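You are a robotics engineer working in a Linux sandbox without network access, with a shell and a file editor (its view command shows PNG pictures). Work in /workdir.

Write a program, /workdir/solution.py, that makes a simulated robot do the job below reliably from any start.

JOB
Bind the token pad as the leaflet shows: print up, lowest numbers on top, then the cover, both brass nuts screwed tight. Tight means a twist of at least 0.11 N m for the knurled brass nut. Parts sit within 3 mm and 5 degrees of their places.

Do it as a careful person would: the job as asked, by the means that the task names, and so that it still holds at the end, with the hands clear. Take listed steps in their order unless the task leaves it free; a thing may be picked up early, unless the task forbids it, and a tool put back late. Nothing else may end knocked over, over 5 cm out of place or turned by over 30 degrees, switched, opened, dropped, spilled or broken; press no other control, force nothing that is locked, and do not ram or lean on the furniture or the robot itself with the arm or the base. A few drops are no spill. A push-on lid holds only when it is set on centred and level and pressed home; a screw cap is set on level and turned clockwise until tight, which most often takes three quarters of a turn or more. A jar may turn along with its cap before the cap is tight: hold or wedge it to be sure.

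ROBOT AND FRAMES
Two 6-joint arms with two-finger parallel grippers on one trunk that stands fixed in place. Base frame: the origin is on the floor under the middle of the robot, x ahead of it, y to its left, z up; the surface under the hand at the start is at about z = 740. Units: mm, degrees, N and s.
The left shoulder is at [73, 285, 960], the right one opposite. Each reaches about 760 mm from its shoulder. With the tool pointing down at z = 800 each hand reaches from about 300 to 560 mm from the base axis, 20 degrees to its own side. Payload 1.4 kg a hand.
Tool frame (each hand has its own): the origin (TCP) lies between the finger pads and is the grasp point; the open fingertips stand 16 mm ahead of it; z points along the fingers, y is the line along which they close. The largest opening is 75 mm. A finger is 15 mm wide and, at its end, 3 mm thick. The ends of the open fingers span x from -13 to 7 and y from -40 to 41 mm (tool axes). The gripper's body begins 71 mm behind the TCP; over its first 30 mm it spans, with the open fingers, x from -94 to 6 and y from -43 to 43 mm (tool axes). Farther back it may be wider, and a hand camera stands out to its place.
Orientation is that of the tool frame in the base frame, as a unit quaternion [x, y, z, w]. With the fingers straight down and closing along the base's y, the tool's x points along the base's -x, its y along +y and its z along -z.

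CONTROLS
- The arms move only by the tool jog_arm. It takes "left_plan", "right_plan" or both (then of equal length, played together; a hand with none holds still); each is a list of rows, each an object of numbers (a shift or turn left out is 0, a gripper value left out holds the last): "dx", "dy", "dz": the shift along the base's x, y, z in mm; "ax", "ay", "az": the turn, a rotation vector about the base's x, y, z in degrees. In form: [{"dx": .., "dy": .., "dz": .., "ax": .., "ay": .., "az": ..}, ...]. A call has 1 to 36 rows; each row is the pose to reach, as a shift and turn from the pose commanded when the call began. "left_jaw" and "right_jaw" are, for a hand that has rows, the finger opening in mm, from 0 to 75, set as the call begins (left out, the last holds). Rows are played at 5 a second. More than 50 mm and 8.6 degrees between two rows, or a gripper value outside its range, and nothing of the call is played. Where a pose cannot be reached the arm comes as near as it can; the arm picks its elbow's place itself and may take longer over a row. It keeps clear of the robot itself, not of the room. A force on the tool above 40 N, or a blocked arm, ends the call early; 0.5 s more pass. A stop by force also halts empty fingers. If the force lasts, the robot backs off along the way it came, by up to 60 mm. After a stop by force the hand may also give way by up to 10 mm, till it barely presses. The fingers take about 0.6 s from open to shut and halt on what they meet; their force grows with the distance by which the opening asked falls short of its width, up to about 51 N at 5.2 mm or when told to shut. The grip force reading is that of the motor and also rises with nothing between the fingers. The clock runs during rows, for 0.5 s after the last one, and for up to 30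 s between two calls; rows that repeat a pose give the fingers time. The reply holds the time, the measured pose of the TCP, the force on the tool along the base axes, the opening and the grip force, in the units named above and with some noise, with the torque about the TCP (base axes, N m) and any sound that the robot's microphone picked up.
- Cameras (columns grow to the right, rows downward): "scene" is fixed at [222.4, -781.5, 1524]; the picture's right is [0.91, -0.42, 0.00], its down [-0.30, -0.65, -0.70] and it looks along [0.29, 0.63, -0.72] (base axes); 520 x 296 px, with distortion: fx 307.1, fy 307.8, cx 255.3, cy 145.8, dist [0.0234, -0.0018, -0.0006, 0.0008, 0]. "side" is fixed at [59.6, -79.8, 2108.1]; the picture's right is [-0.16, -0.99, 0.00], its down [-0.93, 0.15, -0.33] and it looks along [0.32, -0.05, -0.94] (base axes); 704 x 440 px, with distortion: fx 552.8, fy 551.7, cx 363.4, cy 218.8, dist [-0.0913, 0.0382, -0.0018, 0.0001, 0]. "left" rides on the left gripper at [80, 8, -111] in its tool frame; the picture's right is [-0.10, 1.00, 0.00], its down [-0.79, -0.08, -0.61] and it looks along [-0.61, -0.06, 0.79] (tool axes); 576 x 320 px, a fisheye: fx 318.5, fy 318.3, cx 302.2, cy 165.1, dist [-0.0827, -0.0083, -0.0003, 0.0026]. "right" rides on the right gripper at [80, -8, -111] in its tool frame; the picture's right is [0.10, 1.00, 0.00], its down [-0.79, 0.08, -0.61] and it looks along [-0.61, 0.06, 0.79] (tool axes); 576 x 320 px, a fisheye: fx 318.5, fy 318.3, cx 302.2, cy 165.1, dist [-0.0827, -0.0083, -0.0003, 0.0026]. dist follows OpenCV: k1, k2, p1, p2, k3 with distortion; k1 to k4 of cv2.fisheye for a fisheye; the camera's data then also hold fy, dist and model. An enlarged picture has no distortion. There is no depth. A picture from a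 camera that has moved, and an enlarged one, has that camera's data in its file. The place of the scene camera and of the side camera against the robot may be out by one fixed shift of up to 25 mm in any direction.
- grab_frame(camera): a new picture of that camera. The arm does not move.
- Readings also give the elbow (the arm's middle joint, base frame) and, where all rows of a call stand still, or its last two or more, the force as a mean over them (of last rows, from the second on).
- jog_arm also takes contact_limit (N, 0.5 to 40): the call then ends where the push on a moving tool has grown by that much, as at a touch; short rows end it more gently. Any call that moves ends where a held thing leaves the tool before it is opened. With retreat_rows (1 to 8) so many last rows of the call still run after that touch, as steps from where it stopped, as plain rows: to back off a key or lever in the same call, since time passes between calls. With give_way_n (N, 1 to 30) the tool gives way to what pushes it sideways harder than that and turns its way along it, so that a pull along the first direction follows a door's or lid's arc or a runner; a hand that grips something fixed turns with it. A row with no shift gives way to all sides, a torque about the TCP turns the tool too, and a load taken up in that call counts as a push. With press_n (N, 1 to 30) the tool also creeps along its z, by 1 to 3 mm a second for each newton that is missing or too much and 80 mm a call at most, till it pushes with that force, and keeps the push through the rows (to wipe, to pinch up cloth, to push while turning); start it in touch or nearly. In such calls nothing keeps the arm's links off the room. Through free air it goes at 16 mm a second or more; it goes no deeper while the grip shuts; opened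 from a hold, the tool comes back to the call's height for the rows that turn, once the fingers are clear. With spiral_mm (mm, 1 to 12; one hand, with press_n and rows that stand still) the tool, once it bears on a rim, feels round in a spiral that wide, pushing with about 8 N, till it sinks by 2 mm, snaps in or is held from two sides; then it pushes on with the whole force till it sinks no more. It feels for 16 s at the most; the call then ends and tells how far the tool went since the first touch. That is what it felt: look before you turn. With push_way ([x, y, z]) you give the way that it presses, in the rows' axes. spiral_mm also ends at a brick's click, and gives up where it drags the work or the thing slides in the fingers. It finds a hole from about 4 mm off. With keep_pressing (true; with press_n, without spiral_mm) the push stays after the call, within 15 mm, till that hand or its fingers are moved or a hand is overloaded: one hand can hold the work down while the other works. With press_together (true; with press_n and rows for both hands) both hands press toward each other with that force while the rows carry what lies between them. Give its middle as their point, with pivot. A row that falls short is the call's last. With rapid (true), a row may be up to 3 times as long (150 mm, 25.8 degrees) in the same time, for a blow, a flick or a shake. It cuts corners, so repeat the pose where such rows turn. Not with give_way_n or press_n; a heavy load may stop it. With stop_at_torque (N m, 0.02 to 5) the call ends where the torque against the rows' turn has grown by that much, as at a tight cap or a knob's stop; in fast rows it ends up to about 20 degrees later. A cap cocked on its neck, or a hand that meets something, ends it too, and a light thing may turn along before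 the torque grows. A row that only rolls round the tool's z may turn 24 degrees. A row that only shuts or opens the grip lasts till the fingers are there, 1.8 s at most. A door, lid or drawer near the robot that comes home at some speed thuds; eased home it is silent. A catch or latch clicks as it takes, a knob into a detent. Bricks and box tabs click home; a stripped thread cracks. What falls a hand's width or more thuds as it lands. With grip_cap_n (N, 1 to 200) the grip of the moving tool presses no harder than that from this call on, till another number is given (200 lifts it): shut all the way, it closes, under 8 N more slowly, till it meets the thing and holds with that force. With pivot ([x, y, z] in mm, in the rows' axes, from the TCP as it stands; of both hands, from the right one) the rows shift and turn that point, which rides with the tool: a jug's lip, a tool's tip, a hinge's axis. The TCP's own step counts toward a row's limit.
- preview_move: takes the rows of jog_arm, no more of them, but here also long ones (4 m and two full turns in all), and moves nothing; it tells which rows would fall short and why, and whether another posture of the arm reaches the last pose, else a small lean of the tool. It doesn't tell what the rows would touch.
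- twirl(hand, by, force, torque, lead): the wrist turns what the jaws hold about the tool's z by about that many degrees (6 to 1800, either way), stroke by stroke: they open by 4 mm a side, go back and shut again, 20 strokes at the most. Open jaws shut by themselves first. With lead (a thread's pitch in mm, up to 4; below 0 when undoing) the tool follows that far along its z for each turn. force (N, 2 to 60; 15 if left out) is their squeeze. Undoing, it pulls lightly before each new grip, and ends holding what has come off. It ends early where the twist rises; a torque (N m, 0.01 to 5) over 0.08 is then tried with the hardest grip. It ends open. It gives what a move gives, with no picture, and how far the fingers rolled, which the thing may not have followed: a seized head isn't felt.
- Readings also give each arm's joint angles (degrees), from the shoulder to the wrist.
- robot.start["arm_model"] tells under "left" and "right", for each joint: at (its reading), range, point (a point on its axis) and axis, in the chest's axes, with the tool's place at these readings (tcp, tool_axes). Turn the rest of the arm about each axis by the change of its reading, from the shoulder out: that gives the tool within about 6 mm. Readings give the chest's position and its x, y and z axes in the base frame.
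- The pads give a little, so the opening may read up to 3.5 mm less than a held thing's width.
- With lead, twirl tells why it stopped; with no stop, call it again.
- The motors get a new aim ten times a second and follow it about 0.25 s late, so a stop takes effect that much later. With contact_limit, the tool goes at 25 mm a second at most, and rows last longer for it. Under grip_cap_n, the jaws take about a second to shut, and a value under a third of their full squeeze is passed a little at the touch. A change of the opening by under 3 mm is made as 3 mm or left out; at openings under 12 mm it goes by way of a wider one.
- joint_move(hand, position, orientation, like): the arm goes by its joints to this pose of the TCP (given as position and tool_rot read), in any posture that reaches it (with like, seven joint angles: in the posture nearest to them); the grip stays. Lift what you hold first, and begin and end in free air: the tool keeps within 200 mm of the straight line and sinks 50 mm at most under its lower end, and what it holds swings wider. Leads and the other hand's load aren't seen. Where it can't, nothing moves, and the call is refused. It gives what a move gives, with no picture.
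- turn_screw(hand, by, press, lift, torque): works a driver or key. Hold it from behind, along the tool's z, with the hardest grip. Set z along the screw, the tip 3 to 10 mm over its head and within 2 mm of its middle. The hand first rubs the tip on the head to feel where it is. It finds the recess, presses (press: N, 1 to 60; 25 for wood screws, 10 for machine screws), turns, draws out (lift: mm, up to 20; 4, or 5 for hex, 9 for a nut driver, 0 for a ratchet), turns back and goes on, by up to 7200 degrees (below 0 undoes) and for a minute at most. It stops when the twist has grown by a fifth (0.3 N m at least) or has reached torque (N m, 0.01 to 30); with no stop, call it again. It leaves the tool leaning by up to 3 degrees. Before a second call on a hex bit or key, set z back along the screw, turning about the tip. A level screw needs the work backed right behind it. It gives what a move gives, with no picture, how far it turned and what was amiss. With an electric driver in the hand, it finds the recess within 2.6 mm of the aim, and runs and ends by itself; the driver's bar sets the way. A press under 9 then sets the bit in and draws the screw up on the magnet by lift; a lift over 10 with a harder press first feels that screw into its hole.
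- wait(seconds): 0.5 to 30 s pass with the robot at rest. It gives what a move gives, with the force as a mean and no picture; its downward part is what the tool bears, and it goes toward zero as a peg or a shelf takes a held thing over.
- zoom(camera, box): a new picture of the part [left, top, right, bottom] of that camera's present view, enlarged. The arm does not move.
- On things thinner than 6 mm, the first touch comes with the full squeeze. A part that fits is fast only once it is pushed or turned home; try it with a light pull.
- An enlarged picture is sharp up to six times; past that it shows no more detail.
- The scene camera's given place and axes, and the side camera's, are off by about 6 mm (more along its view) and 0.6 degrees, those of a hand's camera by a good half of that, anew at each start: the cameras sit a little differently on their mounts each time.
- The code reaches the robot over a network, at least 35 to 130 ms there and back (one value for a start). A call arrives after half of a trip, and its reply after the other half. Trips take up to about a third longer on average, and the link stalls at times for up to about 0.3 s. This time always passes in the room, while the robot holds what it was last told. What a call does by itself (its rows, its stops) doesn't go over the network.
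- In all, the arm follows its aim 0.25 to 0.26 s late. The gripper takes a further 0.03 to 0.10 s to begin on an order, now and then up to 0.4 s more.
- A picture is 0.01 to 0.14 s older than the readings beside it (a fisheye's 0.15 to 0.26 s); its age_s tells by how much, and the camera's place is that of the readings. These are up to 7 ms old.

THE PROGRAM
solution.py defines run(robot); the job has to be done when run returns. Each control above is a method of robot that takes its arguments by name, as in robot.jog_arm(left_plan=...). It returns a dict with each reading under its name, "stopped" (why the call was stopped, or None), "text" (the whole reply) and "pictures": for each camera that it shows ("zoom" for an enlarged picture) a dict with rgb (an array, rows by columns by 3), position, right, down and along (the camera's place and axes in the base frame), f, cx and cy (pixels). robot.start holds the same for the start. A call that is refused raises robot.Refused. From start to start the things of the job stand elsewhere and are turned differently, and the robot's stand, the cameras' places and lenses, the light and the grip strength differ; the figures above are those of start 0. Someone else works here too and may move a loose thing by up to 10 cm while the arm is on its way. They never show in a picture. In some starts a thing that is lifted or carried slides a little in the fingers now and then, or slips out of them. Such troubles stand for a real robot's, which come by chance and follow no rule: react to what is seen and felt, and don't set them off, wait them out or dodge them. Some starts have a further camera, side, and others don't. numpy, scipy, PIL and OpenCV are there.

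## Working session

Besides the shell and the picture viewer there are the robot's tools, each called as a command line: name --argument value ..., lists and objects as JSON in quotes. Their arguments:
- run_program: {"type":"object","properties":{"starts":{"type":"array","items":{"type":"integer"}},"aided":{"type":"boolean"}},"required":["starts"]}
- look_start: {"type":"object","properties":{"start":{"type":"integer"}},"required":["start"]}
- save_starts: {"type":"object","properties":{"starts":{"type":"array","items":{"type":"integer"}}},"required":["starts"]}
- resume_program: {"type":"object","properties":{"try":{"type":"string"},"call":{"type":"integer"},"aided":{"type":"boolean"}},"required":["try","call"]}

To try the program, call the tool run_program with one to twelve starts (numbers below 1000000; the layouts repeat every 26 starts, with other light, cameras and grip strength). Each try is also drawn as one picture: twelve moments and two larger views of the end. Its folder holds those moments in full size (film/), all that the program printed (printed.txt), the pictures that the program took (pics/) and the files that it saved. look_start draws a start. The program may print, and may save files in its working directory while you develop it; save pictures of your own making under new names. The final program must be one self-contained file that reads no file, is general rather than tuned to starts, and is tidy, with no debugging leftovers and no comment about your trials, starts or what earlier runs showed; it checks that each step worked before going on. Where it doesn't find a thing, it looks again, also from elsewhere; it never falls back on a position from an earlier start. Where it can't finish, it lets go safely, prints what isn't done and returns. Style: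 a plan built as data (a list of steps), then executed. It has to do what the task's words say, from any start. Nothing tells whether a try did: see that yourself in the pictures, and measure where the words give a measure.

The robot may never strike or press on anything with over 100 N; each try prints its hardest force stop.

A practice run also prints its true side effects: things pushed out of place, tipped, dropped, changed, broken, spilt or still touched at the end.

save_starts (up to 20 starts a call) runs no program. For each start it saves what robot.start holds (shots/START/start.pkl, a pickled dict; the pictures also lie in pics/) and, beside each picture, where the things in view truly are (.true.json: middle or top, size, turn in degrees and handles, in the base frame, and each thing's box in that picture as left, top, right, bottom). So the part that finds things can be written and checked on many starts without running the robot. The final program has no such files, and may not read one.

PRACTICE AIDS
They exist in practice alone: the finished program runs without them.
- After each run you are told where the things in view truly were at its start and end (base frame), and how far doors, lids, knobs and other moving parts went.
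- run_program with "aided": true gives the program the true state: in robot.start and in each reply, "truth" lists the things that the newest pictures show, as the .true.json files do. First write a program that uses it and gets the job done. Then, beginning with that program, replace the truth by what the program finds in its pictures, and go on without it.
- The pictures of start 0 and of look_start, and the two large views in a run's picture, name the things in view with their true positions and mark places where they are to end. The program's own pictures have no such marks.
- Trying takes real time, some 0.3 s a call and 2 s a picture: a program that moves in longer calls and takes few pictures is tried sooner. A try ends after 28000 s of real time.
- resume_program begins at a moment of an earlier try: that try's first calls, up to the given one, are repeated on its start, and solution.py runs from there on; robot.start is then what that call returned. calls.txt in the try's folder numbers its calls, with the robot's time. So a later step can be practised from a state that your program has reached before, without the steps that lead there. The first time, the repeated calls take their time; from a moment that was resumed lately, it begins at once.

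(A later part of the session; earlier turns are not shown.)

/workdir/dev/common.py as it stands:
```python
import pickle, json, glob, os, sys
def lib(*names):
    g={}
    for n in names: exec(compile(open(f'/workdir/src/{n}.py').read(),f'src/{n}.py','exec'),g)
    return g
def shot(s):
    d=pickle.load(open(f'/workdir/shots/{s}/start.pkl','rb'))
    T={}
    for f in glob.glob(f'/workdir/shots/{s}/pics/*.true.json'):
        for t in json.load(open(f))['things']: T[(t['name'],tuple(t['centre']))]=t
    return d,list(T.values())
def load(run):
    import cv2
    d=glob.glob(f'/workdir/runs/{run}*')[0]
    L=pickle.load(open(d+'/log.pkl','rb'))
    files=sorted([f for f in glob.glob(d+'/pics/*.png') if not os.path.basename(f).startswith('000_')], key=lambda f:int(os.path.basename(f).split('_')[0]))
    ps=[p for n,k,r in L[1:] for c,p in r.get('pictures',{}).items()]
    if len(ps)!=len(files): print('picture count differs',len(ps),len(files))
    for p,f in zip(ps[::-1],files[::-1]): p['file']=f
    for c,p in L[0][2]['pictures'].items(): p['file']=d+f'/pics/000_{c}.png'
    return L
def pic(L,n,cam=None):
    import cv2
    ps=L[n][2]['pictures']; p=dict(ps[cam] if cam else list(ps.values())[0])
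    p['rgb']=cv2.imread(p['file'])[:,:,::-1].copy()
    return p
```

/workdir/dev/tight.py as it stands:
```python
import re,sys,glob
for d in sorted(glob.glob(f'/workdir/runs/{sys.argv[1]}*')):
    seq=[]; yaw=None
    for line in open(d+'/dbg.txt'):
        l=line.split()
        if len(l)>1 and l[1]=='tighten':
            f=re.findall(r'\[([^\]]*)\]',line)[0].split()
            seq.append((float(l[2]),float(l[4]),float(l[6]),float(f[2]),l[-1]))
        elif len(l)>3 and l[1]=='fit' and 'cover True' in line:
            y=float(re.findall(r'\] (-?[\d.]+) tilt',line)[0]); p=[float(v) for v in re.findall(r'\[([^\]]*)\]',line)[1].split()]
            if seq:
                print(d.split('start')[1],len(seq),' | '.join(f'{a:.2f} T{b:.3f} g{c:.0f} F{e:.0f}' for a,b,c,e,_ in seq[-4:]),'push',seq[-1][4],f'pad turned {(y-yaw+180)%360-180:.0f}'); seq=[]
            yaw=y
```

```bash
cd /workdir && cat src/i_nuts.py src/j_main.py dev/harness.py; cat mk.sh rs.sh
```

```text
# ------------------------------------------------------------------- nuts

THREAD_START = TABLE + POST_TOP - 2.2 + NUT_HEIGHT
PITCH = 1.0
STROKE = 180.0
HOLD_DOWN = 26.0        # the press that keeps the pad from turning along with a tight nut
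FLEX = 0.14             # how much lower the tool reads for each newton of that press


def rolled(frame, centre, degrees):
    """The pose, turned clockwise about the upright through that point."""
    return pose(centre, turn(UP, -degrees)) @ pose(-centre) @ frame


def roll_range(arm, centre):
    """The headings between which the hand can turn clockwise about a nut there."""
    ends = []
    for way in (1, -1):
        yaws = arm.azimuth(centre) + way * np.arange(0, 112, 4)
        tools = np.array([[pointing(centre + rise * UP, yaw) for yaw in yaws] for rise in (4, 24)])
        ends.append(yaws[max(np.cumprod(arm.margin(tools).min(0) > 4).sum() - 1, 0)])
    return ends


def hand_heading(arm, centre):
    middle = arm.azimuth(centre)
    return middle + wrap(yaw_of(arm.tool()) + 180 - middle)


def nut_top(bench, post):
    """The height of a nut's top, by the turns that it has made."""
    return max(THREAD_START - PITCH * bench.turns[post], bench.pad(NUT_HEIGHT)[2, 3])


def nuts_on_posts(bench):
    """Looks the pad over; gives the tops of the nuts on its posts, by post, and notes the loose ones."""
    cover = bench.locate("cover", bench.pad())
    arm = min(bench.arms, key=lambda arm: distance(arm.tool(), cover))
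    bench.nuts, found = [nut for nut in bench.nuts if nut[2, 3] < cover[2, 3]], {}
    for guess in search_pad(arm.look(apply(cover, slab_corners(16, (0, 18)))), cover):
        post = np.linalg.norm(apply(cover, HOLES) - guess[:3, 3], axis=1).argmin()
        hole = apply(cover, HOLES[post])
        near = np.linalg.norm((guess[:3, 3] - hole)[:2]) < 14
        nut = (fit_nut if near else fit_loose_nut)(arm.look(apply(guess, nut_points(14))), guess)
        sight = (guess if nut is None else nut)[:3, 3] - arm.eye()
        top = arm.eye() + sight * ((hole - arm.eye())[:2] @ sight[:2]) / (sight[:2] @ sight[:2])
        debug('on post', post, top - hole)
        if np.linalg.norm((top - hole)[:2]) < 4 and 6 < top[2] - hole[2] < 24:
            found[post] = top
        elif near and bench.turns[post] < 1:
            nudge(bench, np.array([*guess[:2, 3], TABLE + POST_TOP + 4]),
                  [turn(UP, yaw) @ unit((guess[:3, 3] - hole) * [1, 1, 0]) * 14 for yaw in (0, -30, 30)])
            raise Trouble("a nut lay against a post")
        elif nut is not None:
            bench.note("nut", levelled(nut, bench.pad(NUT_HEIGHT)[2, 3]))
    return found


def set_nut(bench, arm, post):
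    """Sets the held nut on the post's end; gives its middle. Once there it may have caught the thread,
    so the hand keeps hold of it but doesn't lift it again."""
    for _ in range(4):
        head = bench.heads()[post]
        tool = pointing(head, arm.azimuth(head) + 60)
        over = shifted(tool, head + (NUT_HEIGHT + 18) * UP - (tool @ arm.held)[:3, 3])
        bench.go(arm, vantage(arm, over, head[None]))
        if inspect(arm) is None or overhang(arm) + NUT_HEIGHT < 1.5:
            raise Trouble("the nut doesn't sit well in the fingers")
        seen = sight_head(arm, head)
        if seen is not None and np.linalg.norm(seen - head) < 8:
            break
        if bench.measure(arm, "cover", bench.pad()) is None:
            bench.locate("cover", bench.pad())
    else:
        raise Trouble("the post can't be made out")
    for _ in range(3):
        arm.settle(shifted(tool, seen + (NUT_HEIGHT + 4) * UP - (tool @ arm.held)[:3, 3]), arm.held[None, :3, 3], 0.5)
        slid = inspect(arm)
        if slid is not None and slid < 1.2:
            break
    goal = shifted(arm.tool(), -12 * UP)
    arm.straight(goal, 1.2)
    debug('RESULT nut', seen + NUT_HEIGHT * UP - (arm.tool() @ arm.held)[:3, 3], arm.reading('wrist_force'))
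    arm.pushed, bench.turns[post] = max(arm.tool()[2, 3] - goal[2, 3], 0), 0.0
    centre = np.array([*(arm.tool() @ arm.held)[:2, 3], THREAD_START])
    arm.carry(None)
    return centre


def turn_back(arm, centre):
    """Lets the nut go, lifts the fingers off it and turns back for the next stroke."""
    arm.push(0)
    now = hand_heading(arm, centre)
    span = min(STROKE, 90 * ((roll_range(arm, centre)[0] + 6 - now) // 90))
    above = pointing(centre + 24 * UP, now)
    turning = [rolled(above, centre, -angle) for angle in np.linspace(0, span, int(abs(span) / 7.7) + 2)]
    arm.play([arm.tool()] * 2 + approach(arm.tool(), above, 2) + turning + turning[-1:], 44)


def grip_nut(arm, centre):
    """Takes the nut on a post by its upper half, from above; gives its middle."""
    nut = sight_nut(arm, pose(centre))
    if nut is None or distance(nut, pose(centre)) > 14:
        raise Trouble("the nut isn't on its post")
    middle = np.array([*nut[:2, 3], centre[2]])
    target = pointing(middle + 11.5 * UP, hand_heading(arm, centre))
    arm.reach(target, 4, 2.0)
    width = arm.jaws(0, grip_cap_n=HARD_GRIP)
    debug('regrip', middle - centre, difference(arm.tool(), target)[:3], width)
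    if not -5 < width - 2 * NUT_RADIUS < 3:
        raise Trouble("the fingers have missed the nut")
    return middle


def roll(bench, arm, post, centre, degrees, **options):
    """Turns the gripped nut clockwise; gives its middle, and whether the turn was cut short."""
    tool, before = arm.tool(), hand_heading(arm, centre)
    angles = np.linspace(0, degrees, max(int(degrees / 7.7) + 2, 4))[1:]
    stopped = arm.play([rolled(tool, centre, angle) for angle in angles], **options)
    turned = before - hand_heading(arm, centre)
    bench.turns[post] += turned / 360
    drift = (arm.tool() - rolled(tool, centre, turned))[:2, 3]
    return np.array([*centre[:2] + drift, nut_top(bench, post)]), stopped


def twist(arm, count):
    """The torque that the hand turns clockwise with, as a mean of so many readings."""
    moments = [arm.reading("moment")[2]]
    for _ in range(count - 1):
        arm.link.call("wait", seconds=0.5)
        moments.append(arm.reading("moment")[2])
    return np.mean(moments)


def hold_down(arm):
    for _ in range(4):
        missing = HOLD_DOWN - arm.reading("wrist_force")[2]
        if missing > 4:
            arm.push(min(arm.pushed + min(missing, 16), 70))


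def tighten(bench, arm, post, centre, room, idle):
    """Turns on in small steps, holding the pad down through the nut; gives its middle and whether it is
    tight, which is when the torque exceeds that of the freely running nut by enough."""
    torque = 0.0
    for _ in range(int(room // 10)):
        hold_down(arm)
        centre, before = roll(bench, arm, post, centre, 10)[0], torque
        gap = arm.tool()[2, 3] + FLEX * arm.reading("wrist_force")[2] - 16 - bench.pad()[2, 3]
        torque = twist(arm, 1) - idle
        torque = twist(arm, 6) - idle if torque > 0.05 else torque
        debug('tighten', round(bench.turns[post], 2), 'torque', round(torque, 3), 'gap', round(gap, 1), arm.reading('width'), arm.reading('wrist_force'), arm.tool()[:3, 3], round(arm.pushed))
        if gap < 1.5:
            break   # fingertips that rub on the cover would falsify the torque
        if torque > 0.16 or min(torque, before) > 0.13:
            return centre, True
    return centre, False


def run_down(bench, arm, post, centre):
    """Turns the gripped nut stroke by stroke till it is tight."""
    idle, free_turns = [0.08], (THREAD_START - bench.pad(NUT_HEIGHT)[2, 3]) / PITCH - 0.6
    for _ in range(24):
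        last = max(roll_range(arm, centre)[1], arm.azimuth(centre) - STROKE / 2 - 6)
        span = min(hand_heading(arm, centre) - last, 360 * (free_turns - bench.turns[post]))
        if span > 15:
            arm.push(11)
            centre, stopped = roll(bench, arm, post, centre, span, stop_at_torque=0.14)
            debug('stroke', round(span), round(bench.turns[post], 2), centre, arm.tool()[2, 3].round(1), arm.reading('width'), arm.reading('wrist_force'), arm.reading('moment'))
            idle += [] if stopped else [twist(arm, 2)]
        room = hand_heading(arm, centre) - last
        if room > 30:
            centre, tight = tighten(bench, arm, post, centre, room, np.median(idle))
            if tight:
                return
        turn_back(arm, centre)
        centre = grip_nut(arm, centre)
    raise Trouble("the nut turns and turns without getting tight")


def screw(bench, post):
    """Screws a nut tight on that post."""
    bring_pad_near(bench)
    top = nuts_on_posts(bench).get(post)
    costs = turning_costs(bench.arms, bench.heads()[[post]])
    if top is None:
        hint = min(bench.nuts, key=lambda nut: distance(nut, bench.pad()), default=None)
        goals = np.array([flat_pose(*bench.heads()[post] + NUT_HEIGHT * UP, yaw) for yaw in range(0, 360, 20)])
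        arm = fetch(bench, "nut", bench.locate("nut", hint), goals, costs)
        centre = set_nut(bench, arm, post)
    else:
        arm, centre = bench.arms[costs.argmin()], np.array([*top[:2], nut_top(bench, post)])
        bench.go(arm, pointing(centre + 30 * UP, min(roll_range(arm, centre)[0], arm.azimuth(centre) + STROKE / 2)))
        centre = grip_nut(arm, centre)
    run_down(bench, arm, post, centre)
    let_go(bench)
    top = nuts_on_posts(bench).get(post)
    if top is None or top[2] > bench.slabs["cover"][2, 3] + NUT_HEIGHT + 4:
        raise Trouble("the nut isn't down on the cover")


# ---------------------------------------------------------------- the plan

def withdraw(bench):
    let_go(bench)
    for arm in bench.arms:
        bench.park(arm)


Step = collections.namedtuple("Step", "title action arguments")
PLAN = [
    Step("find the parts", Bench.survey, ()),
    Step("lay the back board within easy reach", place_board, ()),
    *[Step(f"put the {name} wad on the posts", stack, (name,)) for name in WADS],
    Step("put the cover on", stack, ("cover",)),
    Step("screw the first nut tight", screw, (0,)),
    Step("screw the second nut tight", screw, (1,)),
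    Step("take the hands away", withdraw, ()),
]


def carry_out(bench, step, tries=8):
    """Does a step; after a trouble it empties the hands and starts the step anew."""
    for number in range(tries):
        try:
            if number:
                let_go(bench)
            step.action(bench, *step.arguments)
            checkpoint(bench, step.title.split()[2] + str(PLAN.index(step)))
            return True
        except Trouble as trouble:
            print(f"Trouble: {trouble}")
    return False


def run(robot):
    bench = Bench(robot)
    for number, step in enumerate(PLAN):
        if not carry_out(bench, step):
            carry_out(bench, PLAN[-1], 2)
            print("Not done: " + "; ".join(step.title for step in PLAN[number:-1] or PLAN[-1:]))
            return
    print("Done: the pad is bound")


# ======== development harness ========
import pickle as _pickle, time as _time, traceback as _tb
class _Log:
    def __init__(s, robot):
        s._r = robot; s.start = robot.start; s.Refused = robot.Refused; s.log = [('start', {}, s._strip(robot.start))]; s.n = 0
    def _strip(s, r):
        o = {k: v for k, v in r.items() if k != 'pictures'}
        o['pictures'] = {c: {k: v for k, v in p.items() if k != 'rgb'} for c, p in r.get('pictures', {}).items()}
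        return o
    def __getattr__(s, name):
        f = getattr(s._r, name)
        def g(**kw):
            s.n += 1
            try:
                r = f(**kw)
            except s.Refused as e:
                s.log.append((name, kw, {'refused': str(e)})); print('REFUSED', s.n, name, e); raise
            s.log.append((name, kw, s._strip(r)))
            for c, p in r.get('pictures', {}).items():
                p['call'] = s.n
            return r
        return g
_run = run
def run(robot):
    L = _Log(robot); globals()['LOG'] = L
    t = _time.time()
    try:
        _run(L)
    except Exception:
        print(_tb.format_exc())
    finally:
        _pickle.dump(L.log, open('log.pkl', 'wb'))
        print('real', round(_time.time() - t), 'calls', L.n)
_dbg = open('dbg.txt', 'w')
_print = print
def print(*a, **k):
    _print(*a, **k, file=_dbg); _dbg.flush()
    if a and str(a[0]).startswith(('Traceback', 'Trouble', 'real', 'Not done', 'Done')): _print(*a, **k)
np.set_printoptions(suppress=True, precision=2, linewidth=190)
def debug(*a):
    print(LOG.n, *a)
def debug_view(arm, view, hulls):
    LOG.log[-1][2]['view'] = dict(pose=view.pose.copy(), tool=arm.tool(), width=float(arm.reading('width')), cast=view.cast, hand=arm.hand, hulls=hulls)
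    view.call = LOG.n
def debug_fit(arm, view, name, fit, *more):
    LOG.log[view.call][2].setdefault('fits', []).append((name, inverse(view.pose) @ fit.frame))
    debug('fit', name, fit.good, fit.support, fit.frame[:3, 3], round(yaw_of(fit.frame), 2), 'tilt', round(tilt_of(fit.frame), 2), np.array(more))
def debug_round(view, frame, targets, score, found, errors):
    LOG.log[view.call][2].setdefault('marks', []).append(targets)
    LOG.log[view.call][2].setdefault('rounds', []).append(inverse(view.pose) @ frame)
    debug('round', frame[:3, 3], 'tilt', round(tilt_of(frame), 2), 'score', round(float(score), 2), 'found', round(found, 2), 'err', round(float(np.median(abs(errors))) if len(errors) else 9, 3))
def checkpoint(b, tag):
    b.link.call('wait', seconds=0.5)
    state = dict(call=LOG.n + BASE, bench={k: v for k, v in vars(b).items() if k not in ('link', 'arms', 'calibration')}, cal=vars(b.calibration),
                 arms=[{k: v for k, v in vars(a).items() if k not in ('link', 'calibration', 'kinematics', 'lens')} for a in b.arms],
                 kin=[vars(a.kinematics) for a in b.arms], lens=[{**vars(a.lens), 'rgb': a.lens.rgb.shape} for a in b.arms])
    _pickle.dump(state, open(f'ck_{tag}.pkl', 'wb')); debug('CHECKPOINT', tag, state['call'])
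BASE = 0
def restore(robot):
    import base64, zlib
    global BASE
    st = _pickle.loads(zlib.decompress(base64.b64decode(STATE))); BASE = st['call']
    def make(cls, d):
        o = cls.__new__(cls); vars(o).update(d); return o
    b = make(Bench, {'bumps': [], 'printed': {}, **st['bench']}); b.link = Link(robot); b.calibration = make(Calibration, {'sightings': collections.Counter(), **st['cal']})
    b.arms = [make(Arm, {**a, 'link': b.link, 'calibration': b.calibration, 'kinematics': make(Kinematics, k), 'lens': make(View, {**l, 'rgb': np.zeros(l['rgb'])})})
              for a, k, l in zip(st['arms'], st['kin'], st['lens'])]
    for a in b.arms: a.zeroed = a.kinematics.solve(pointing(a.kinematics.base * [1, 1, 0] + ZEROED_AT, 0))
    return b
#!/bin/sh
cat src/[a-w]_*.py "$@" dev/harness.py > solution.py
python3 -m pyflakes solution.py 2>/dev/null | grep -v -E "LOG|imported but|redefinition"; python3 -c "import ast;ast.parse(open('solution.py').read())"
#!/bin/sh
# rs.sh run tag extra.py... : build with an embedded checkpoint
run=$1; tag=$2; shift; shift
./mk.sh "$@"
python3 - $run $tag <<'P'
import sys,glob,pickle,base64,zlib
f=glob.glob(f'runs/{sys.argv[1]}*/ck_{sys.argv[2]}.pkl')[0]; raw=open(f,'rb').read()
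open('solution.py','a').write('STATE = %r\n'%base64.b64encode(zlib.compress(raw)).decode())
print(f,'call',pickle.loads(raw)['call'])
P
```

```bash
cd /workdir && grep -n -E "round|posts|close|Trouble|CHECK" runs/064_start62/dbg.txt | sed -n '1,200p' | awk 'NR>10' | cut -c1-170 | head -70; cat dev/v2.py
```

```text
93:85 round [ 488.78 -247.46  742.2 ] tilt 0.0 score 0.88 found 1.0 err 0.065
94:86 CHECKPOINT parts0 86
116:115 CHECKPOINT back1 115
131:140 round [ 460.88 -195.49  795.  ] tilt 0.0 score 0.61 found 0.48 err 0.038
132:141 round [ 380.73 -129.5   795.  ] tilt 0.0 score 0.85 found 1.0 err 0.053
137:146 round [ 455.58 -166.44  795.  ] tilt 0.0 score 0.59 found 0.32 err 0.099
138:147 round [ 381.01 -129.37  795.  ] tilt 0.0 score 0.84 found 1.0 err 0.066
143:152 round [ 460.9  -196.31  795.  ] tilt 0.0 score 0.58 found 0.48 err 0.231
144:153 round [ 380.54 -129.62  795.  ] tilt 0.0 score 0.84 found 1.0 err 0.065
149:158 round [ 460.09 -196.44  795.  ] tilt 0.0 score 0.59 found 0.0 err 9
150:159 round [ 380.31 -129.93  795.  ] tilt 0.0 score 0.85 found 1.0 err 0.058
153:Trouble: the posts can't be made out
174:189 round [ 461.05 -195.51  795.  ] tilt 0.0 score 0.58 found 0.48 err 0.07
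175:190 round [ 380.84 -129.64  795.  ] tilt 0.0 score 0.85 found 1.0 err 0.052
180:195 round [ 461.   -196.17  795.  ] tilt 0.0 score 0.6 found 0.48 err 0.037
181:196 round [ 380.76 -129.99  795.  ] tilt 0.0 score 0.85 found 1.0 err 0.073
186:201 round [ 460.99 -195.84  795.  ] tilt 0.0 score 0.6 found 0.48 err 0.06
187:202 round [ 380.74 -129.67  795.  ] tilt 0.0 score 0.85 found 1.0 err 0.076
192:207 round [ 460.73 -194.87  795.  ] tilt 0.0 score 0.6 found 0.48 err 0.051
193:208 round [ 380.58 -129.49  795.  ] tilt 0.0 score 0.85 found 1.0 err 0.056
196:Trouble: the posts can't be made out
216:239 round [ 455.05 -166.78  795.  ] tilt 0.0 score 0.58 found 0.31 err 0.034
217:240 round [ 380.58 -129.71  795.  ] tilt 0.0 score 0.84 found 1.0 err 0.06
222:245 round [ 455.22 -167.47  795.  ] tilt 0.0 score 0.59 found 0.36 err 0.03
223:246 round [ 380.34 -130.04  795.  ] tilt 0.0 score 0.84 found 1.0 err 0.069
228:252 round [ 455.51 -167.36  795.  ] tilt 0.0 score 0.58 found 0.32 err 0.045
229:253 round [ 380.61 -129.9   795.  ] tilt 0.0 score 0.84 found 1.0 err 0.058
234:258 round [ 455.67 -168.12  795.  ] tilt 0.0 score 0.58 found 0.32 err 0.062
235:259 round [ 380.53 -129.85  795.  ] tilt 0.0 score 0.84 found 1.0 err 0.02
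238:Trouble: the posts can't be made out
261:292 round [ 460.93 -196.08  795.  ] tilt 0.0 score 0.59 found 0.48 err 0.043
262:293 round [ 380.66 -129.92  795.  ] tilt 0.0 score 0.85 found 1.0 err 0.096
267:298 round [ 460.79 -196.17  795.  ] tilt 0.0 score 0.59 found 0.44 err 0.01
268:299 round [ 380.41 -129.87  795.  ] tilt 0.0 score 0.85 found 1.0 err 0.058
273:304 round [ 460.76 -196.23  795.  ] tilt 0.0 score 0.6 found 0.48 err 0.055
274:305 round [ 380.37 -130.13  795.  ] tilt 0.0 score 0.85 found 1.0 err 0.062
279:310 round [ 460.93 -195.92  795.  ] tilt 0.0 score 0.59 found 0.48 err 0.034
280:311 round [ 380.54 -129.7   795.  ] tilt 0.0 score 0.85 found 1.0 err 0.038
283:Trouble: the posts can't be made out
305:342 round [ 455.43 -167.98  795.  ] tilt 0.0 score 0.59 found 0.32 err 0.063
306:343 round [ 380.37 -129.94  795.  ] tilt 0.0 score 0.83 found 1.0 err 0.061
311:348 round [ 453.62 -169.03  795.  ] tilt 0.0 score 0.58 found 0.32 err 0.12
312:349 round [ 380.61 -129.71  795.  ] tilt 0.0 score 0.84 found 1.0 err 0.063
317:354 round [ 460.21 -196.37  795.  ] tilt 0.0 score 0.59 found 0.0 err 9
318:355 round [ 380.43 -130.15  795.  ] tilt 0.0 score 0.84 found 1.0 err 0.02
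323:360 round [ 453.34 -167.47  795.  ] tilt 0.0 score 0.59 found 0.28 err 0.057
324:361 round [ 380.46 -130.03  795.  ] tilt 0.0 score 0.83 found 1.0 err 0.065
327:Trouble: the posts can't be made out
350:393 round [ 453.17 -165.14  795.  ] tilt 0.0 score 0.59 found 0.32 err 0.068
351:394 round [ 380.46 -130.02  795.  ] tilt 0.0 score 0.85 found 1.0 err 0.051
356:399 round [ 460.94 -196.4   795.  ] tilt 0.0 score 0.6 found 0.48 err 0.041
357:400 round [ 380.42 -130.09  795.  ] tilt 0.0 score 0.85 found 1.0 err 0.091
362:406 round [ 460.89 -195.83  795.  ] tilt 0.0 score 0.61 found 0.48 err 0.11
363:407 round [ 380.43 -130.04  795.  ] tilt 0.0 score 0.85 found 1.0 err 0.073
368:412 round [ 460.94 -196.33  795.  ] tilt 0.0 score 0.6 found 0.48 err 0.035
369:413 round [ 380.44 -130.03  795.  ] tilt 0.0 score 0.86 found 1.0 err 0.055
372:Trouble: the posts can't be made out
393:444 round [ 460.87 -196.11  795.  ] tilt 0.0 score 0.59 found 0.48 err 0.025
394:445 round [ 380.57 -130.    795.  ] tilt 0.0 score 0.84 found 1.0 err 0.069
399:450 round [ 460.93 -196.6   795.  ] tilt 0.0 score 0.59 found 0.48 err 0.041
400:451 round [ 380.44 -130.29  795.  ] tilt 0.0 score 0.85 found 1.0 err 0.083
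405:456 round [ 454.72 -171.87  795.  ] tilt 0.0 score 0.59 found 0.32 err 0.073
406:457 round [ 380.34 -129.66  795.  ] tilt 0.0 score 0.85 found 1.0 err 0.081
411:462 round [ 461.01 -195.29  795.  ] tilt 0.0 score 0.6 found 0.48 err 0.056
412:463 round [ 380.74 -129.89  795.  ] tilt 0.0 score 0.84 found 1.0 err 0.089
415:Trouble: the posts can't be made out
438:499 round [ 455.21 -167.45  795.  ] tilt 0.0 score 0.59 found 0.31 err 0.089
439:500 round [ 380.59 -129.94  795.  ] tilt 0.0 score 0.85 found 1.0 err 0.061
444:505 round [ 460.93 -195.47  795.  ] tilt 0.0 score 0.6 found 0.48 err 0.059
445:506 round [ 380.47 -129.77  795.  ] tilt 0.0 score 0.85 found 1.0 err 0.079
from common import *; from draw import *
import cv2, numpy as np
G=lib('a_geom','b_cam','c_vision'); globals().update(G)
def getview(L,n):
    r=L[n][2]; v=View(pic(L,n)); d=r['view']; v.pose=d['pose']; v.tool=d['tool']; v.width=d['width']; v.hand=d['hand']
    return read_colours(v,d['cast'],[apply(d['tool'],h) for h in d.get('hulls',gripper_hulls(d['width']))])
if __name__=='__main__':
    run,cols,sc,g=sys.argv[1],int(sys.argv[2]),float(sys.argv[3]),float(sys.argv[4])
    L=load(run); ims=[]
    ns=[n for n,(a,k,r) in enumerate(L) if n and r.get('view')]
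    sel=[]
    for a in sys.argv[5:]:
        if a=='wide': sel+=[n for n in ns if L[n][1]['box'][2]-L[n][1]['box'][0]>440]
        elif '-' in a: lo,hi=map(int,a.split('-')); sel+=[n for n in ns if lo<=n<=hi]
        else: sel.append(int(a))
    for n in sel or ns:
        v=getview(L,n); im=(255*(v.rgb[:,:,::-1]/255.)**(1/g)).astype(np.uint8).copy()
        for name,F in L[n][2].get('fits',[]): draw_fit(G,v,name,v.pose@F,im)
        for P in L[n][2].get('marks',[]):
            for p in P: cv2.circle(im,(int(p[0]*16),int(p[1]*16)),12,(255,0,255),-1,cv2.LINE_AA,4)
        cv2.putText(im,str(n),(4,26),0,1.0,(0,255,255),2); ims.append(im)
    tile(ims,cols,'/workdir/dev/t.png',sc)
```

```bash
cd /workdir/dev && python3 v2.py 064_start62 3 0.7 1 139 140 141 146 152 158
```

```text
(no output)
```

View /workdir/dev/t.png

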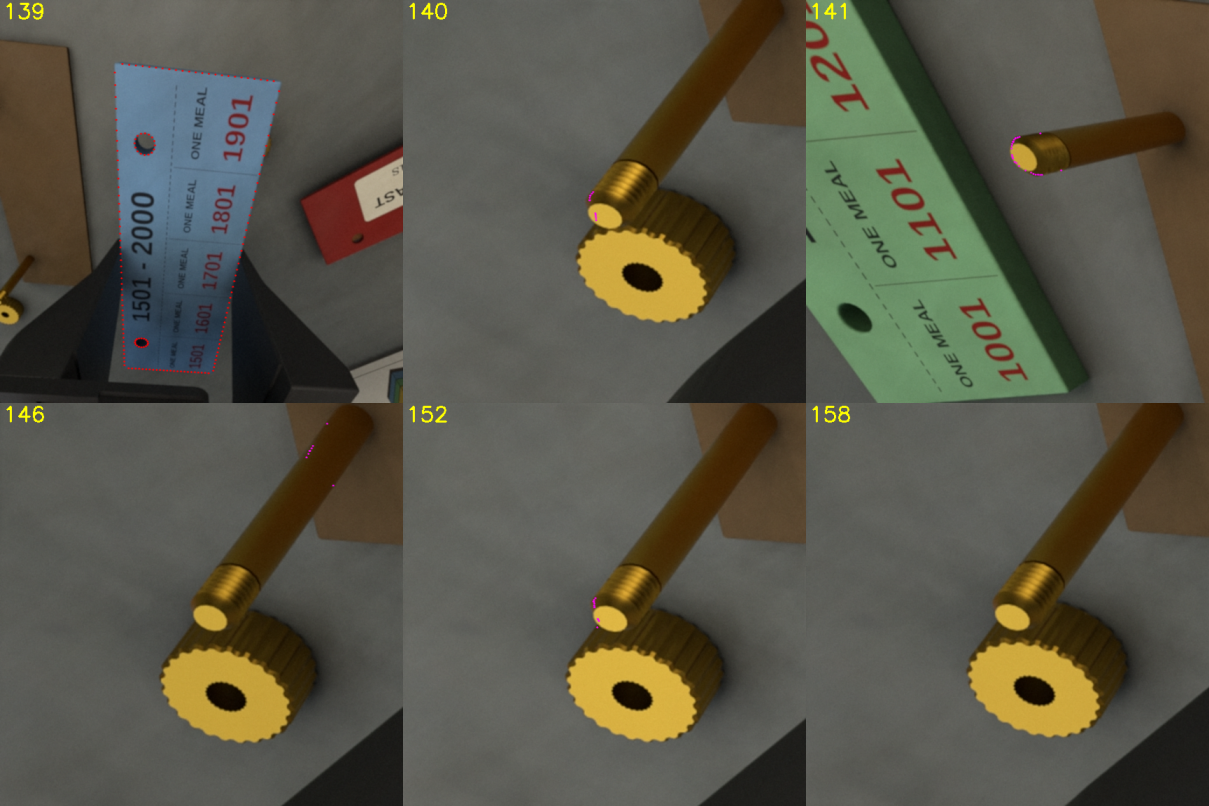

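```bash
cd /workdir && awk '/CHECKPOINT pink5/,/CHECKPOINT cover6/' runs/064_start58/dbg.txt | grep -E "Trouble|seat|RESULT|move|rub|posts|close|inhand|shut|CHECK|lowered" | cut -c1-150 | head -120; python3 dev/tight.py 064 | cut -c1-200
```

```text
345 CHECKPOINT pink5 345
349 seat cover [-29.33 -29.4 ] 0.32276775711705524 False
349 move cover False right 111 grip [66.17 -1.54 11.26] 166 45 to [430. 240. 743.] -140 stance 0
358 shut [-2.31 -1.28 -4.48 -0.36  0.67  0.2 ] 53.5 16.3
365 inhand [-11.41   9.44   1.4   -0.26  -0.37  -2.24]
368 inhand [ 2.16  2.21  0.08 -0.04 -0.13 -0.2 ]
370 lowered [ 2.9  -1.42  1.45 -0.1   0.08 -0.46] [ 2.9  5.7 -1. ]
377 move cover True left 0 grip [ 0.   0.  12.5] 180 0 to [429.45  53.44 786.7 ] 59 stance 0
386 shut [-0.65  1.74  1.31  0.06  0.    0.35] 53.2 16.7
393 inhand [-2.2  -2.75 -0.61  0.41  0.06  0.48]
398 inhand [ 1.7   0.41  0.88 -0.35  0.01 -0.2 ]
400 posts 106.22470012678048 [1.12 2.44 3.06]
403 close [ 1.65 -3.14 -0.  ] [ 20.66 -17.48   1.63] [-0.37  0.02 -0.93]
416 inhand [ 0.87 -0.04 -0.58  0.13  0.19  0.28]
422 inhand [-3.61 -0.37 -0.17 -0.27  0.   -0.47]
437 inhand [ 1.83  0.1   0.36 -0.01 -0.15  0.32]
443 inhand [-1.16 -0.52  0.43 -0.15  0.08 -0.05]
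443 RESULT cover PASS [6.44 6.01] [-7.6  5.2 -0.4]
444 lowered [ 0.06 -2.31  3.44 -0.17 -0.05 -0.09] [-0.1  1.5 -0.2]
451 seat cover [2.84 2.75] 3.3654523549803477 True
456 rub [ 0.42 -1.02 -0.1  -0.3   0.03 -0.12] [ 3.8 -0.4  6.2]
480 seat cover [3.01 3.19] 3.879761041395367 True
484 rub [ 0.26 -0.48 -0.33 -0.15 -0.44 -0.03] [ 2.  -1.1  4.1]
509 seat cover [2.82 2.83] 3.8791674597635404 True
513 rub [ 1.29 -0.95 -0.04 -0.1  -0.28 -0.14] [ 1.7 -1.   4.9]
537 seat cover [2.74 2.93] 3.8624481227437193 True
Trouble: the cover doesn't lie flat on the pad
540 seat cover [2.82 3.05] 3.8613664844287725 True
544 rub [ 0.24  0.45  0.08 -0.22 -0.08 -0.52] [-0.4 -1.1  3.8]
569 seat cover [2.95 3.07] 3.8632529270901226 True
573 rub [ 0.63 -0.22  0.23 -0.09 -0.3  -0.15] [ 3.9 -1.5  5. ]
598 seat cover [2.62 2.66] 3.843740148843929 True
602 rub [ 0.51 -0.56  0.07 -0.07 -0.31  0.05] [0.8 0.1 5.2]
625 seat cover [2.92 2.94] 3.8804508971380556 True
625 move cover True left 3 grip [ 0.   0.  12.5] 360 0 to [431.67  53.46 786.7 ] 59 stance 0
633 shut [-0.29 -0.99 -4.87  0.15 -0.14 -0.33] 53.5 15.8
637 inhand [ 0.31 -0.06  0.4   0.02 -0.01  0.19]
640 inhand [-0.19  0.08 -0.43  0.18  0.11 -0.07]
642 posts 104.42734880039069 [-3.18 -5.07  0.6 ]
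648 close [-0.13 -0.7  -0.  ] [ 19.33 -19.97  -4.92] [-0.07  0.37 -0.92]
660 inhand [ 0.35 -0.01 -0.11 -0.57  0.19  0.05]
663 inhand [-0.09 -0.09 -0.18  0.3   0.08 -0.08]
663 RESULT cover PASS [5.78 5.83] [ 0.1 -0.2  0.2]
663 lowered [ 0.06 -0.03  0.81  0.24  0.46 -0.  ] [ 0.1 -0.2  0.2]
669 seat cover [2.6  2.31] 2.9101288514172 True
673 rub [ 0.67 -0.69  0.02  0.12 -0.03 -0.25] [1.  0.  3.9]
697 seat cover [2.68 2.5 ] 3.7988758302050405 True
701 rub [-0.05  0.25  0.31 -0.22 -0.36 -0.37] [-0.4 -0.3  4.1]
727 seat cover [2.58 2.57] 3.7725471572377858 True
731 rub [ 0.31 -0.65  0.   -0.11 -0.32 -0.04] [ 1.8 -0.2  5.8]
757 seat cover [2.45 2.41] 3.787903400682851 True
Trouble: the cover doesn't lie flat on the pad
760 seat cover [2.48 2.43] 3.780487923026334 True
764 rub [ 1.15 -0.69 -0.12 -0.15 -0.47 -0.04] [ 3.5 -1.   4.7]
788 seat cover [2.85 2.76] 3.7861336124767275 True
792 rub [ 0.57 -0.95 -0.27 -0.48 -0.13 -0.12] [ 0.5 -0.5  3.3]
816 seat cover [2.26 2.19] 3.833329102100156 True
820 rub [ 0.74 -0.01  0.42 -0.2  -0.37 -0.08] [ 3.  -1.   5.1]
845 seat cover [2.62 2.62] 3.79148022303806 True
845 move cover True left 4 grip [ 0.   0.  12.5] 360 0 to [428.39  48.27 786.7 ] 60 stance 0
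853 shut [-0.94 -0.49 -1.54  0.2  -0.11 -0.17] 53.5 16.2
857 inhand [ 0.19  0.26  0.44 -0.01  0.1   0.03]
860 inhand [ 0.43  0.79 -0.05  0.07 -0.06 -0.04]
862 posts 104.61989845459601 [-1.84 -2.22  0.89]
865 close [ 0.53 -0.86 -0.  ] [ 20.07 -20.21   0.56] [-0.08  0.35 -0.93]
877 inhand [-0.24 -0.29  0.02  0.09  0.31  0.05]
880 inhand [-0.19 -0.   -0.03  0.03 -0.13  0.01]
880 RESULT cover FAIL [-6.72 -6.28] [1.3 0.3 5.9]
886 inhand [ 0.16 -0.09  0.31  0.08  0.04 -0.13]
888 posts 104.84015760995808 [-0.63  0.58  1.19]
891 close [ 0.15 -1.21 -0.  ] [ 20.36 -18.86  -0.54] [-0.08  0.35 -0.93]
903 inhand [ 0.21  0.42 -0.19  0.34  0.14  0.05]
906 inhand [-0.1  -0.39  0.28  0.13 -0.04  0.07]
906 RESULT cover FAIL [-5.89 -5.6 ] [ 0.3  0.9 10.4]
912 inhand [ 0.03 -0.04 -0.01  0.02 -0.04  0.11]
914 posts 104.70684666672054 [-1.35  1.26  1.01]
917 close [ 0.06 -0.63 -0.  ] [ 20.36 -10.77  -0.93] [-0.06  0.3  -0.95]
929 inhand [-0.22  0.01 -0.13  0.    0.27 -0.13]
932 inhand [ 0.33 -0.05  0.33  0.07 -0.1  -0.04]
932 RESULT cover FAIL [-6.54 -6.2 ] [1.1 0.5 7.8]
938 inhand [-0.17  0.26 -0.37 -0.01 -0.02 -0.02]
940 posts 104.6951694559359 [-1.28  0.97  0.98]
943 close [ 0.12 -0.3  -0.  ] [19.09 -9.38 -1.08] [-0.07  0.3  -0.95]
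947 inhand [-0.01  0.19  0.1  -0.06  0.19  0.08]
950 inhand [ 0.   -0.01  0.15  0.03  0.31 -0.02]
950 RESULT cover FAIL [0.66 0.96] [0.1 0.7 4.6]
Trouble: the cover doesn't go onto the posts
957 inhand [ 0.11  0.21  0.46  0.21 -0.1  -0.02]
959 lowered [-0.1  -0.25  6.26 -0.   -0.01 -0.  ] [-2.1  2.5  5.4]
968 seat cover [-34.65 -34.69] 0.3171679724841267 False
968 move cover True left 0 grip [ 0.  0. 11.] 360 0 to [424.34  46.19 786.7 ] 61 stance 0
977 shut [-0.09 -0.6  -2.17  0.29 -0.05 -0.24] 53.5 16.3
981 inhand [ 0.55  1.08  0.25  0.12 -0.14 -0.05]
985 inhand [-0.54 -0.73 -0.09 -0.27  0.12 -0.02]
987 posts 104.88020174372758 [-0.44  0.46  1.21]
991 close [-0.05 -0.72 -0.  ] [ 19.35 -18.76  -1.03] [-0.08  0.34 -0.94]
1003 inhand [ 0.1   0.05 -0.16  0.27  0.24  0.04]
1006 inhand [ 0.71  0.14 -0.1  -0.03  0.    0.08]
1006 RESULT cover FAIL [0.73 1.16] [ 4.8 -2.   4.1]
1012 inhand [-0.56  0.04  0.15  0.13  0.17 -0.13]
1014 posts 104.55105334803828 [-1.2   1.11  0.78]
1017 close [ 0.25 -0.43 -0.  ] [20.46 -9.22  0.2 ] [-0.09  0.29 -0.95]
1029 inhand [ 1.19 -0.4   0.69  0.23  0.45  0.18]
1042 inhand [-0.91  0.05  0.47  1.05  0.02 -0.22]
1054 inhand [0.13 0.5  0.11 0.67 0.01 0.08]
1057 inhand [ 0.17 -0.35 -0.   -0.01 -3.32  0.05]
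1057 RESULT cover PASS [10.92  4.9 ] [-2.8  1.3  2.5]
1057 lowered [-0.18 -0.4  -2.81  3.05 -1.34  0.01] [-2.8  1.3  2.5]
1062 seat cover [ 0.02 -0.19] 0.5736846510790831 True
1062 seat cover [ 0.02 -0.19] 0.5736846510790831 True
1062 seat cover [ 0.02 -0.19] 0.5736846510790831 True
1062 seat cover [ 0.02 -0.19] 0.5736846510790831 True
1063 CHECKPOINT cover6 1063
58 20 5.96 T0.075 g4 F23 | 5.98 T0.110 g3 F23 | 6.01 T0.115 g3 F22 | 6.04 T0.195 g2 F23 push 70 pad turned -22
58 20 5.97 T0.010 g3 F21 | 5.99 T0.068 g3 F21 | 6.02 T0.128 g3 F20 | 6.04 T0.218 g2 F20 push 70 pad turned -16
59 20 5.96 T0.005 g4 F22 | 5.99 T0.040 g3 F24 | 6.02 T0.113 g3 F24 | 6.04 T0.210 g3 F24 push 60 pad turned -7
59 19 5.94 T-0.035 g3 F22 | 5.96 T0.055 g3 F22 | 5.99 T0.100 g2 F23 | 6.02 T0.170 g2 F24 push 63 pad turned -0
60 18 5.91 T0.000 g6 F18 | 5.94 T0.050 g6 F19 | 5.97 T0.093 g6 F22 | 5.99 T0.162 g6 F22 push 70 pad turned -3
60 20 5.97 T0.015 g6 F22 | 6.00 T0.050 g6 F23 | 6.02 T0.097 g6 F24 | 6.05 T0.165 g6 F24 push 50 pad turned -3
61 20 5.96 T0.073 g5 F25 | 5.99 T0.103 g5 F24 | 6.01 T0.158 g5 F23 | 6.04 T0.180 g4 F22 push 51 pad turned -14
61 20 5.96 T0.010 g4 F22 | 5.99 T0.062 g4 F23 | 6.02 T0.130 g4 F22 | 6.04 T0.192 g3 F22 push 70 pad turned -4
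63 21 5.99 T-0.010 g4 F23 | 6.02 T0.058 g4 F24 | 6.04 T0.113 g4 F22 | 6.07 T0.183 g4 F23 push 48 pad turned -7
63 19 5.94 T0.050 g5 F22 | 5.96 T0.030 g5 F22 | 5.99 T0.137 g6 F24 | 6.01 T0.158 g4 F22 push 70 pad turned -5
64 19 5.94 T0.040 g5 F22 | 5.96 T0.073 g5 F21 | 5.99 T0.113 g4 F24 | 6.01 T0.193 g4 F21 push 52 pad turned -8
64 20 5.96 T0.060 g5 F21 | 5.99 T0.087 g4 F22 | 6.01 T0.132 g4 F22 | 6.04 T0.237 g3 F21 push 70 pad turned -6
65 20 5.96 T0.035 g6 F23 | 5.99 T0.073 g6 F22 | 6.02 T0.123 g5 F22 | 6.04 T0.187 g6 F23 push 63 pad turned -0
65 19 5.94 T0.020 g6 F24 | 5.96 T0.050 g6 F24 | 5.99 T0.128 g5 F24 | 6.01 T0.165 g5 F25 push 61 pad turned -13
66 19 5.94 T0.045 g7 F20 | 5.96 T0.093 g6 F24 | 5.99 T0.105 g6 F22 | 6.01 T0.217 g6 F23 push 57 pad turned -2
66 19 5.94 T0.045 g6 F22 | 5.96 T0.025 g5 F22 | 5.99 T0.080 g5 F22 | 6.02 T0.188 g5 F22 push 54 pad turned -4
67 19 5.94 T0.035 g7 F22 | 5.96 T0.048 g7 F23 | 5.99 T0.060 g6 F22 | 6.01 T0.190 g6 F24 push 70 pad turned -4
67 19 5.94 T0.045 g4 F23 | 5.96 T0.010 g4 F23 | 5.99 T0.050 g4 F23 | 6.02 T0.170 g3 F23 push 45 pad turned -6
68 22 6.02 T0.015 g3 F22 | 6.04 T0.092 g3 F25 | 6.07 T0.138 g2 F25 | 6.09 T0.173 g3 F25 push 57 pad turned -8
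68 22 6.02 T-0.050 g5 F22 | 6.05 T-0.020 g5 F22 | 6.07 T0.097 g5 F23 | 6.10 T0.195 g5 F24 push 70 pad turned -11
69 20 5.96 T0.038 g5 F23 | 5.99 T0.077 g4 F22 | 6.02 T0.130 g4 F23 | 6.04 T0.203 g4 F22 push 64 pad turned -3
69 19 5.94 T0.035 g6 F22 | 5.96 T0.040 g6 F21 | 5.99 T0.117 g5 F20 | 6.02 T0.185 g5 F19 push 70 pad turned -6
```

```bash
cd /workdir && for d in runs/0{40,47,55,64}_start*; do [ -f $d/dbg.txt ] && echo -n "$(basename $d | sed 's/_start/:/'):$(awk '/CHECKPOINT pink5/,/CHECKPOINT cover6/' $d/dbg.txt | grep -c ' rub ') "; done; echo; awk '$1>=452 && $1<=510' runs/064_start58/dbg.txt | cut -c1-170 | head -30; cd dev; python3 v2.py 064_start58 3 0.7 1.3 451 480 509 537 625 1062
```

```text
040:27:0 040:29:1 040:33:1 040:35:0 040:36:0 040:41:1 040:42:0 040:43:1 040:44:0 040:45:0 040:46:0 040:47:0 047:30:1 047:32:0 047:38:4 047:40:1 047:45:0 047:47:1 047:48:1 047:49:1 047:50:0 047:51:0 055:52:0 055:53:1 055:54:1 055:55:0 055:56:0 055:57:1 064:58:12 064:59:1 064:60:0 064:61:1 064:62:0 064:63:1 064:64:0 064:65:1 064:66:1 064:67:0 064:68:1 064:69:2 
456 rub [ 0.42 -1.02 -0.1  -0.3   0.03 -0.12] [ 3.8 -0.4  6.2]
459 drag [-2.57  1.54  0.  ] [-3.61  1.74  0.21] [ 2.9 -1.5  2.8]
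463 drag [ 2.57 -1.54  0.  ] [ 3.13 -1.74 -0.2 ] [-2.8  2.6  3.8]
464 drag [1.54 2.57 0.  ] [ 1.83  2.75 -0.23] [-4.   0.8  3.1]
465 drag [-1.54 -2.57  0.  ] [-1.24 -2.79 -0.03] [-0.5  2.2  4.6]
469 drag [-2.57  1.54  0.  ] [-3.62  1.46  0.78] [ 7.2 -2.9  2.7]
474 drag [ 2.57 -1.54  0.  ] [ 2.83 -1.45 -0.03] [-3.  2.  5.]
480 fit cover True [0.83 1.   1.   0.95 0.5  0.69] [430.65  51.44 788.65] 58.98 tilt 3.88 [6.  1.  0.1]
480 cal left cover False [-0.84 -1.89  1.95  2.08  3.27 -0.14] 62.7
480 cal left cover True [ 0.   -0.    1.95  2.09  3.27  0.  ] 59.6
480 seat cover [3.01 3.19] 3.879761041395367 True
484 rub [ 0.26 -0.48 -0.33 -0.15 -0.44 -0.03] [ 2.  -1.1  4.1]
487 drag [-2.57  1.55  0.  ] [-5.38  2.26  0.41] [ 3.4 -2.3  2.8]
492 drag [ 2.57 -1.55  0.  ] [ 3.34 -1.66 -0.49] [-3.1  2.2  5.6]
493 drag [1.55 2.57 0.  ] [ 1.83  2.52 -0.04] [-3.9  1.6  4.9]
495 drag [-1.55 -2.57  0.  ] [-1.72 -3.61  0.09] [0.8 3.  8.2]
499 drag [-2.57  1.55  0.  ] [-3.31  0.71  0.52] [3.3 0.7 4.5]
503 drag [ 2.57 -1.55  0.  ] [ 3.24 -1.54 -0.56] [-2.3  2.7  5.9]
509 fit cover True [0.83 1.   1.   0.93 0.56 0.81] [430.43  50.52 788.37] 58.99 tilt 3.88 [6.  1.  0.1]
509 cal left cover False [-1.06 -2.81  1.67  2.    3.32 -0.14] 64.0
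509 cal left cover True [ 0.   -0.    1.67  2.    3.32  0.  ] 58.8
509 seat cover [2.82 2.83] 3.8791674597635404 True
```

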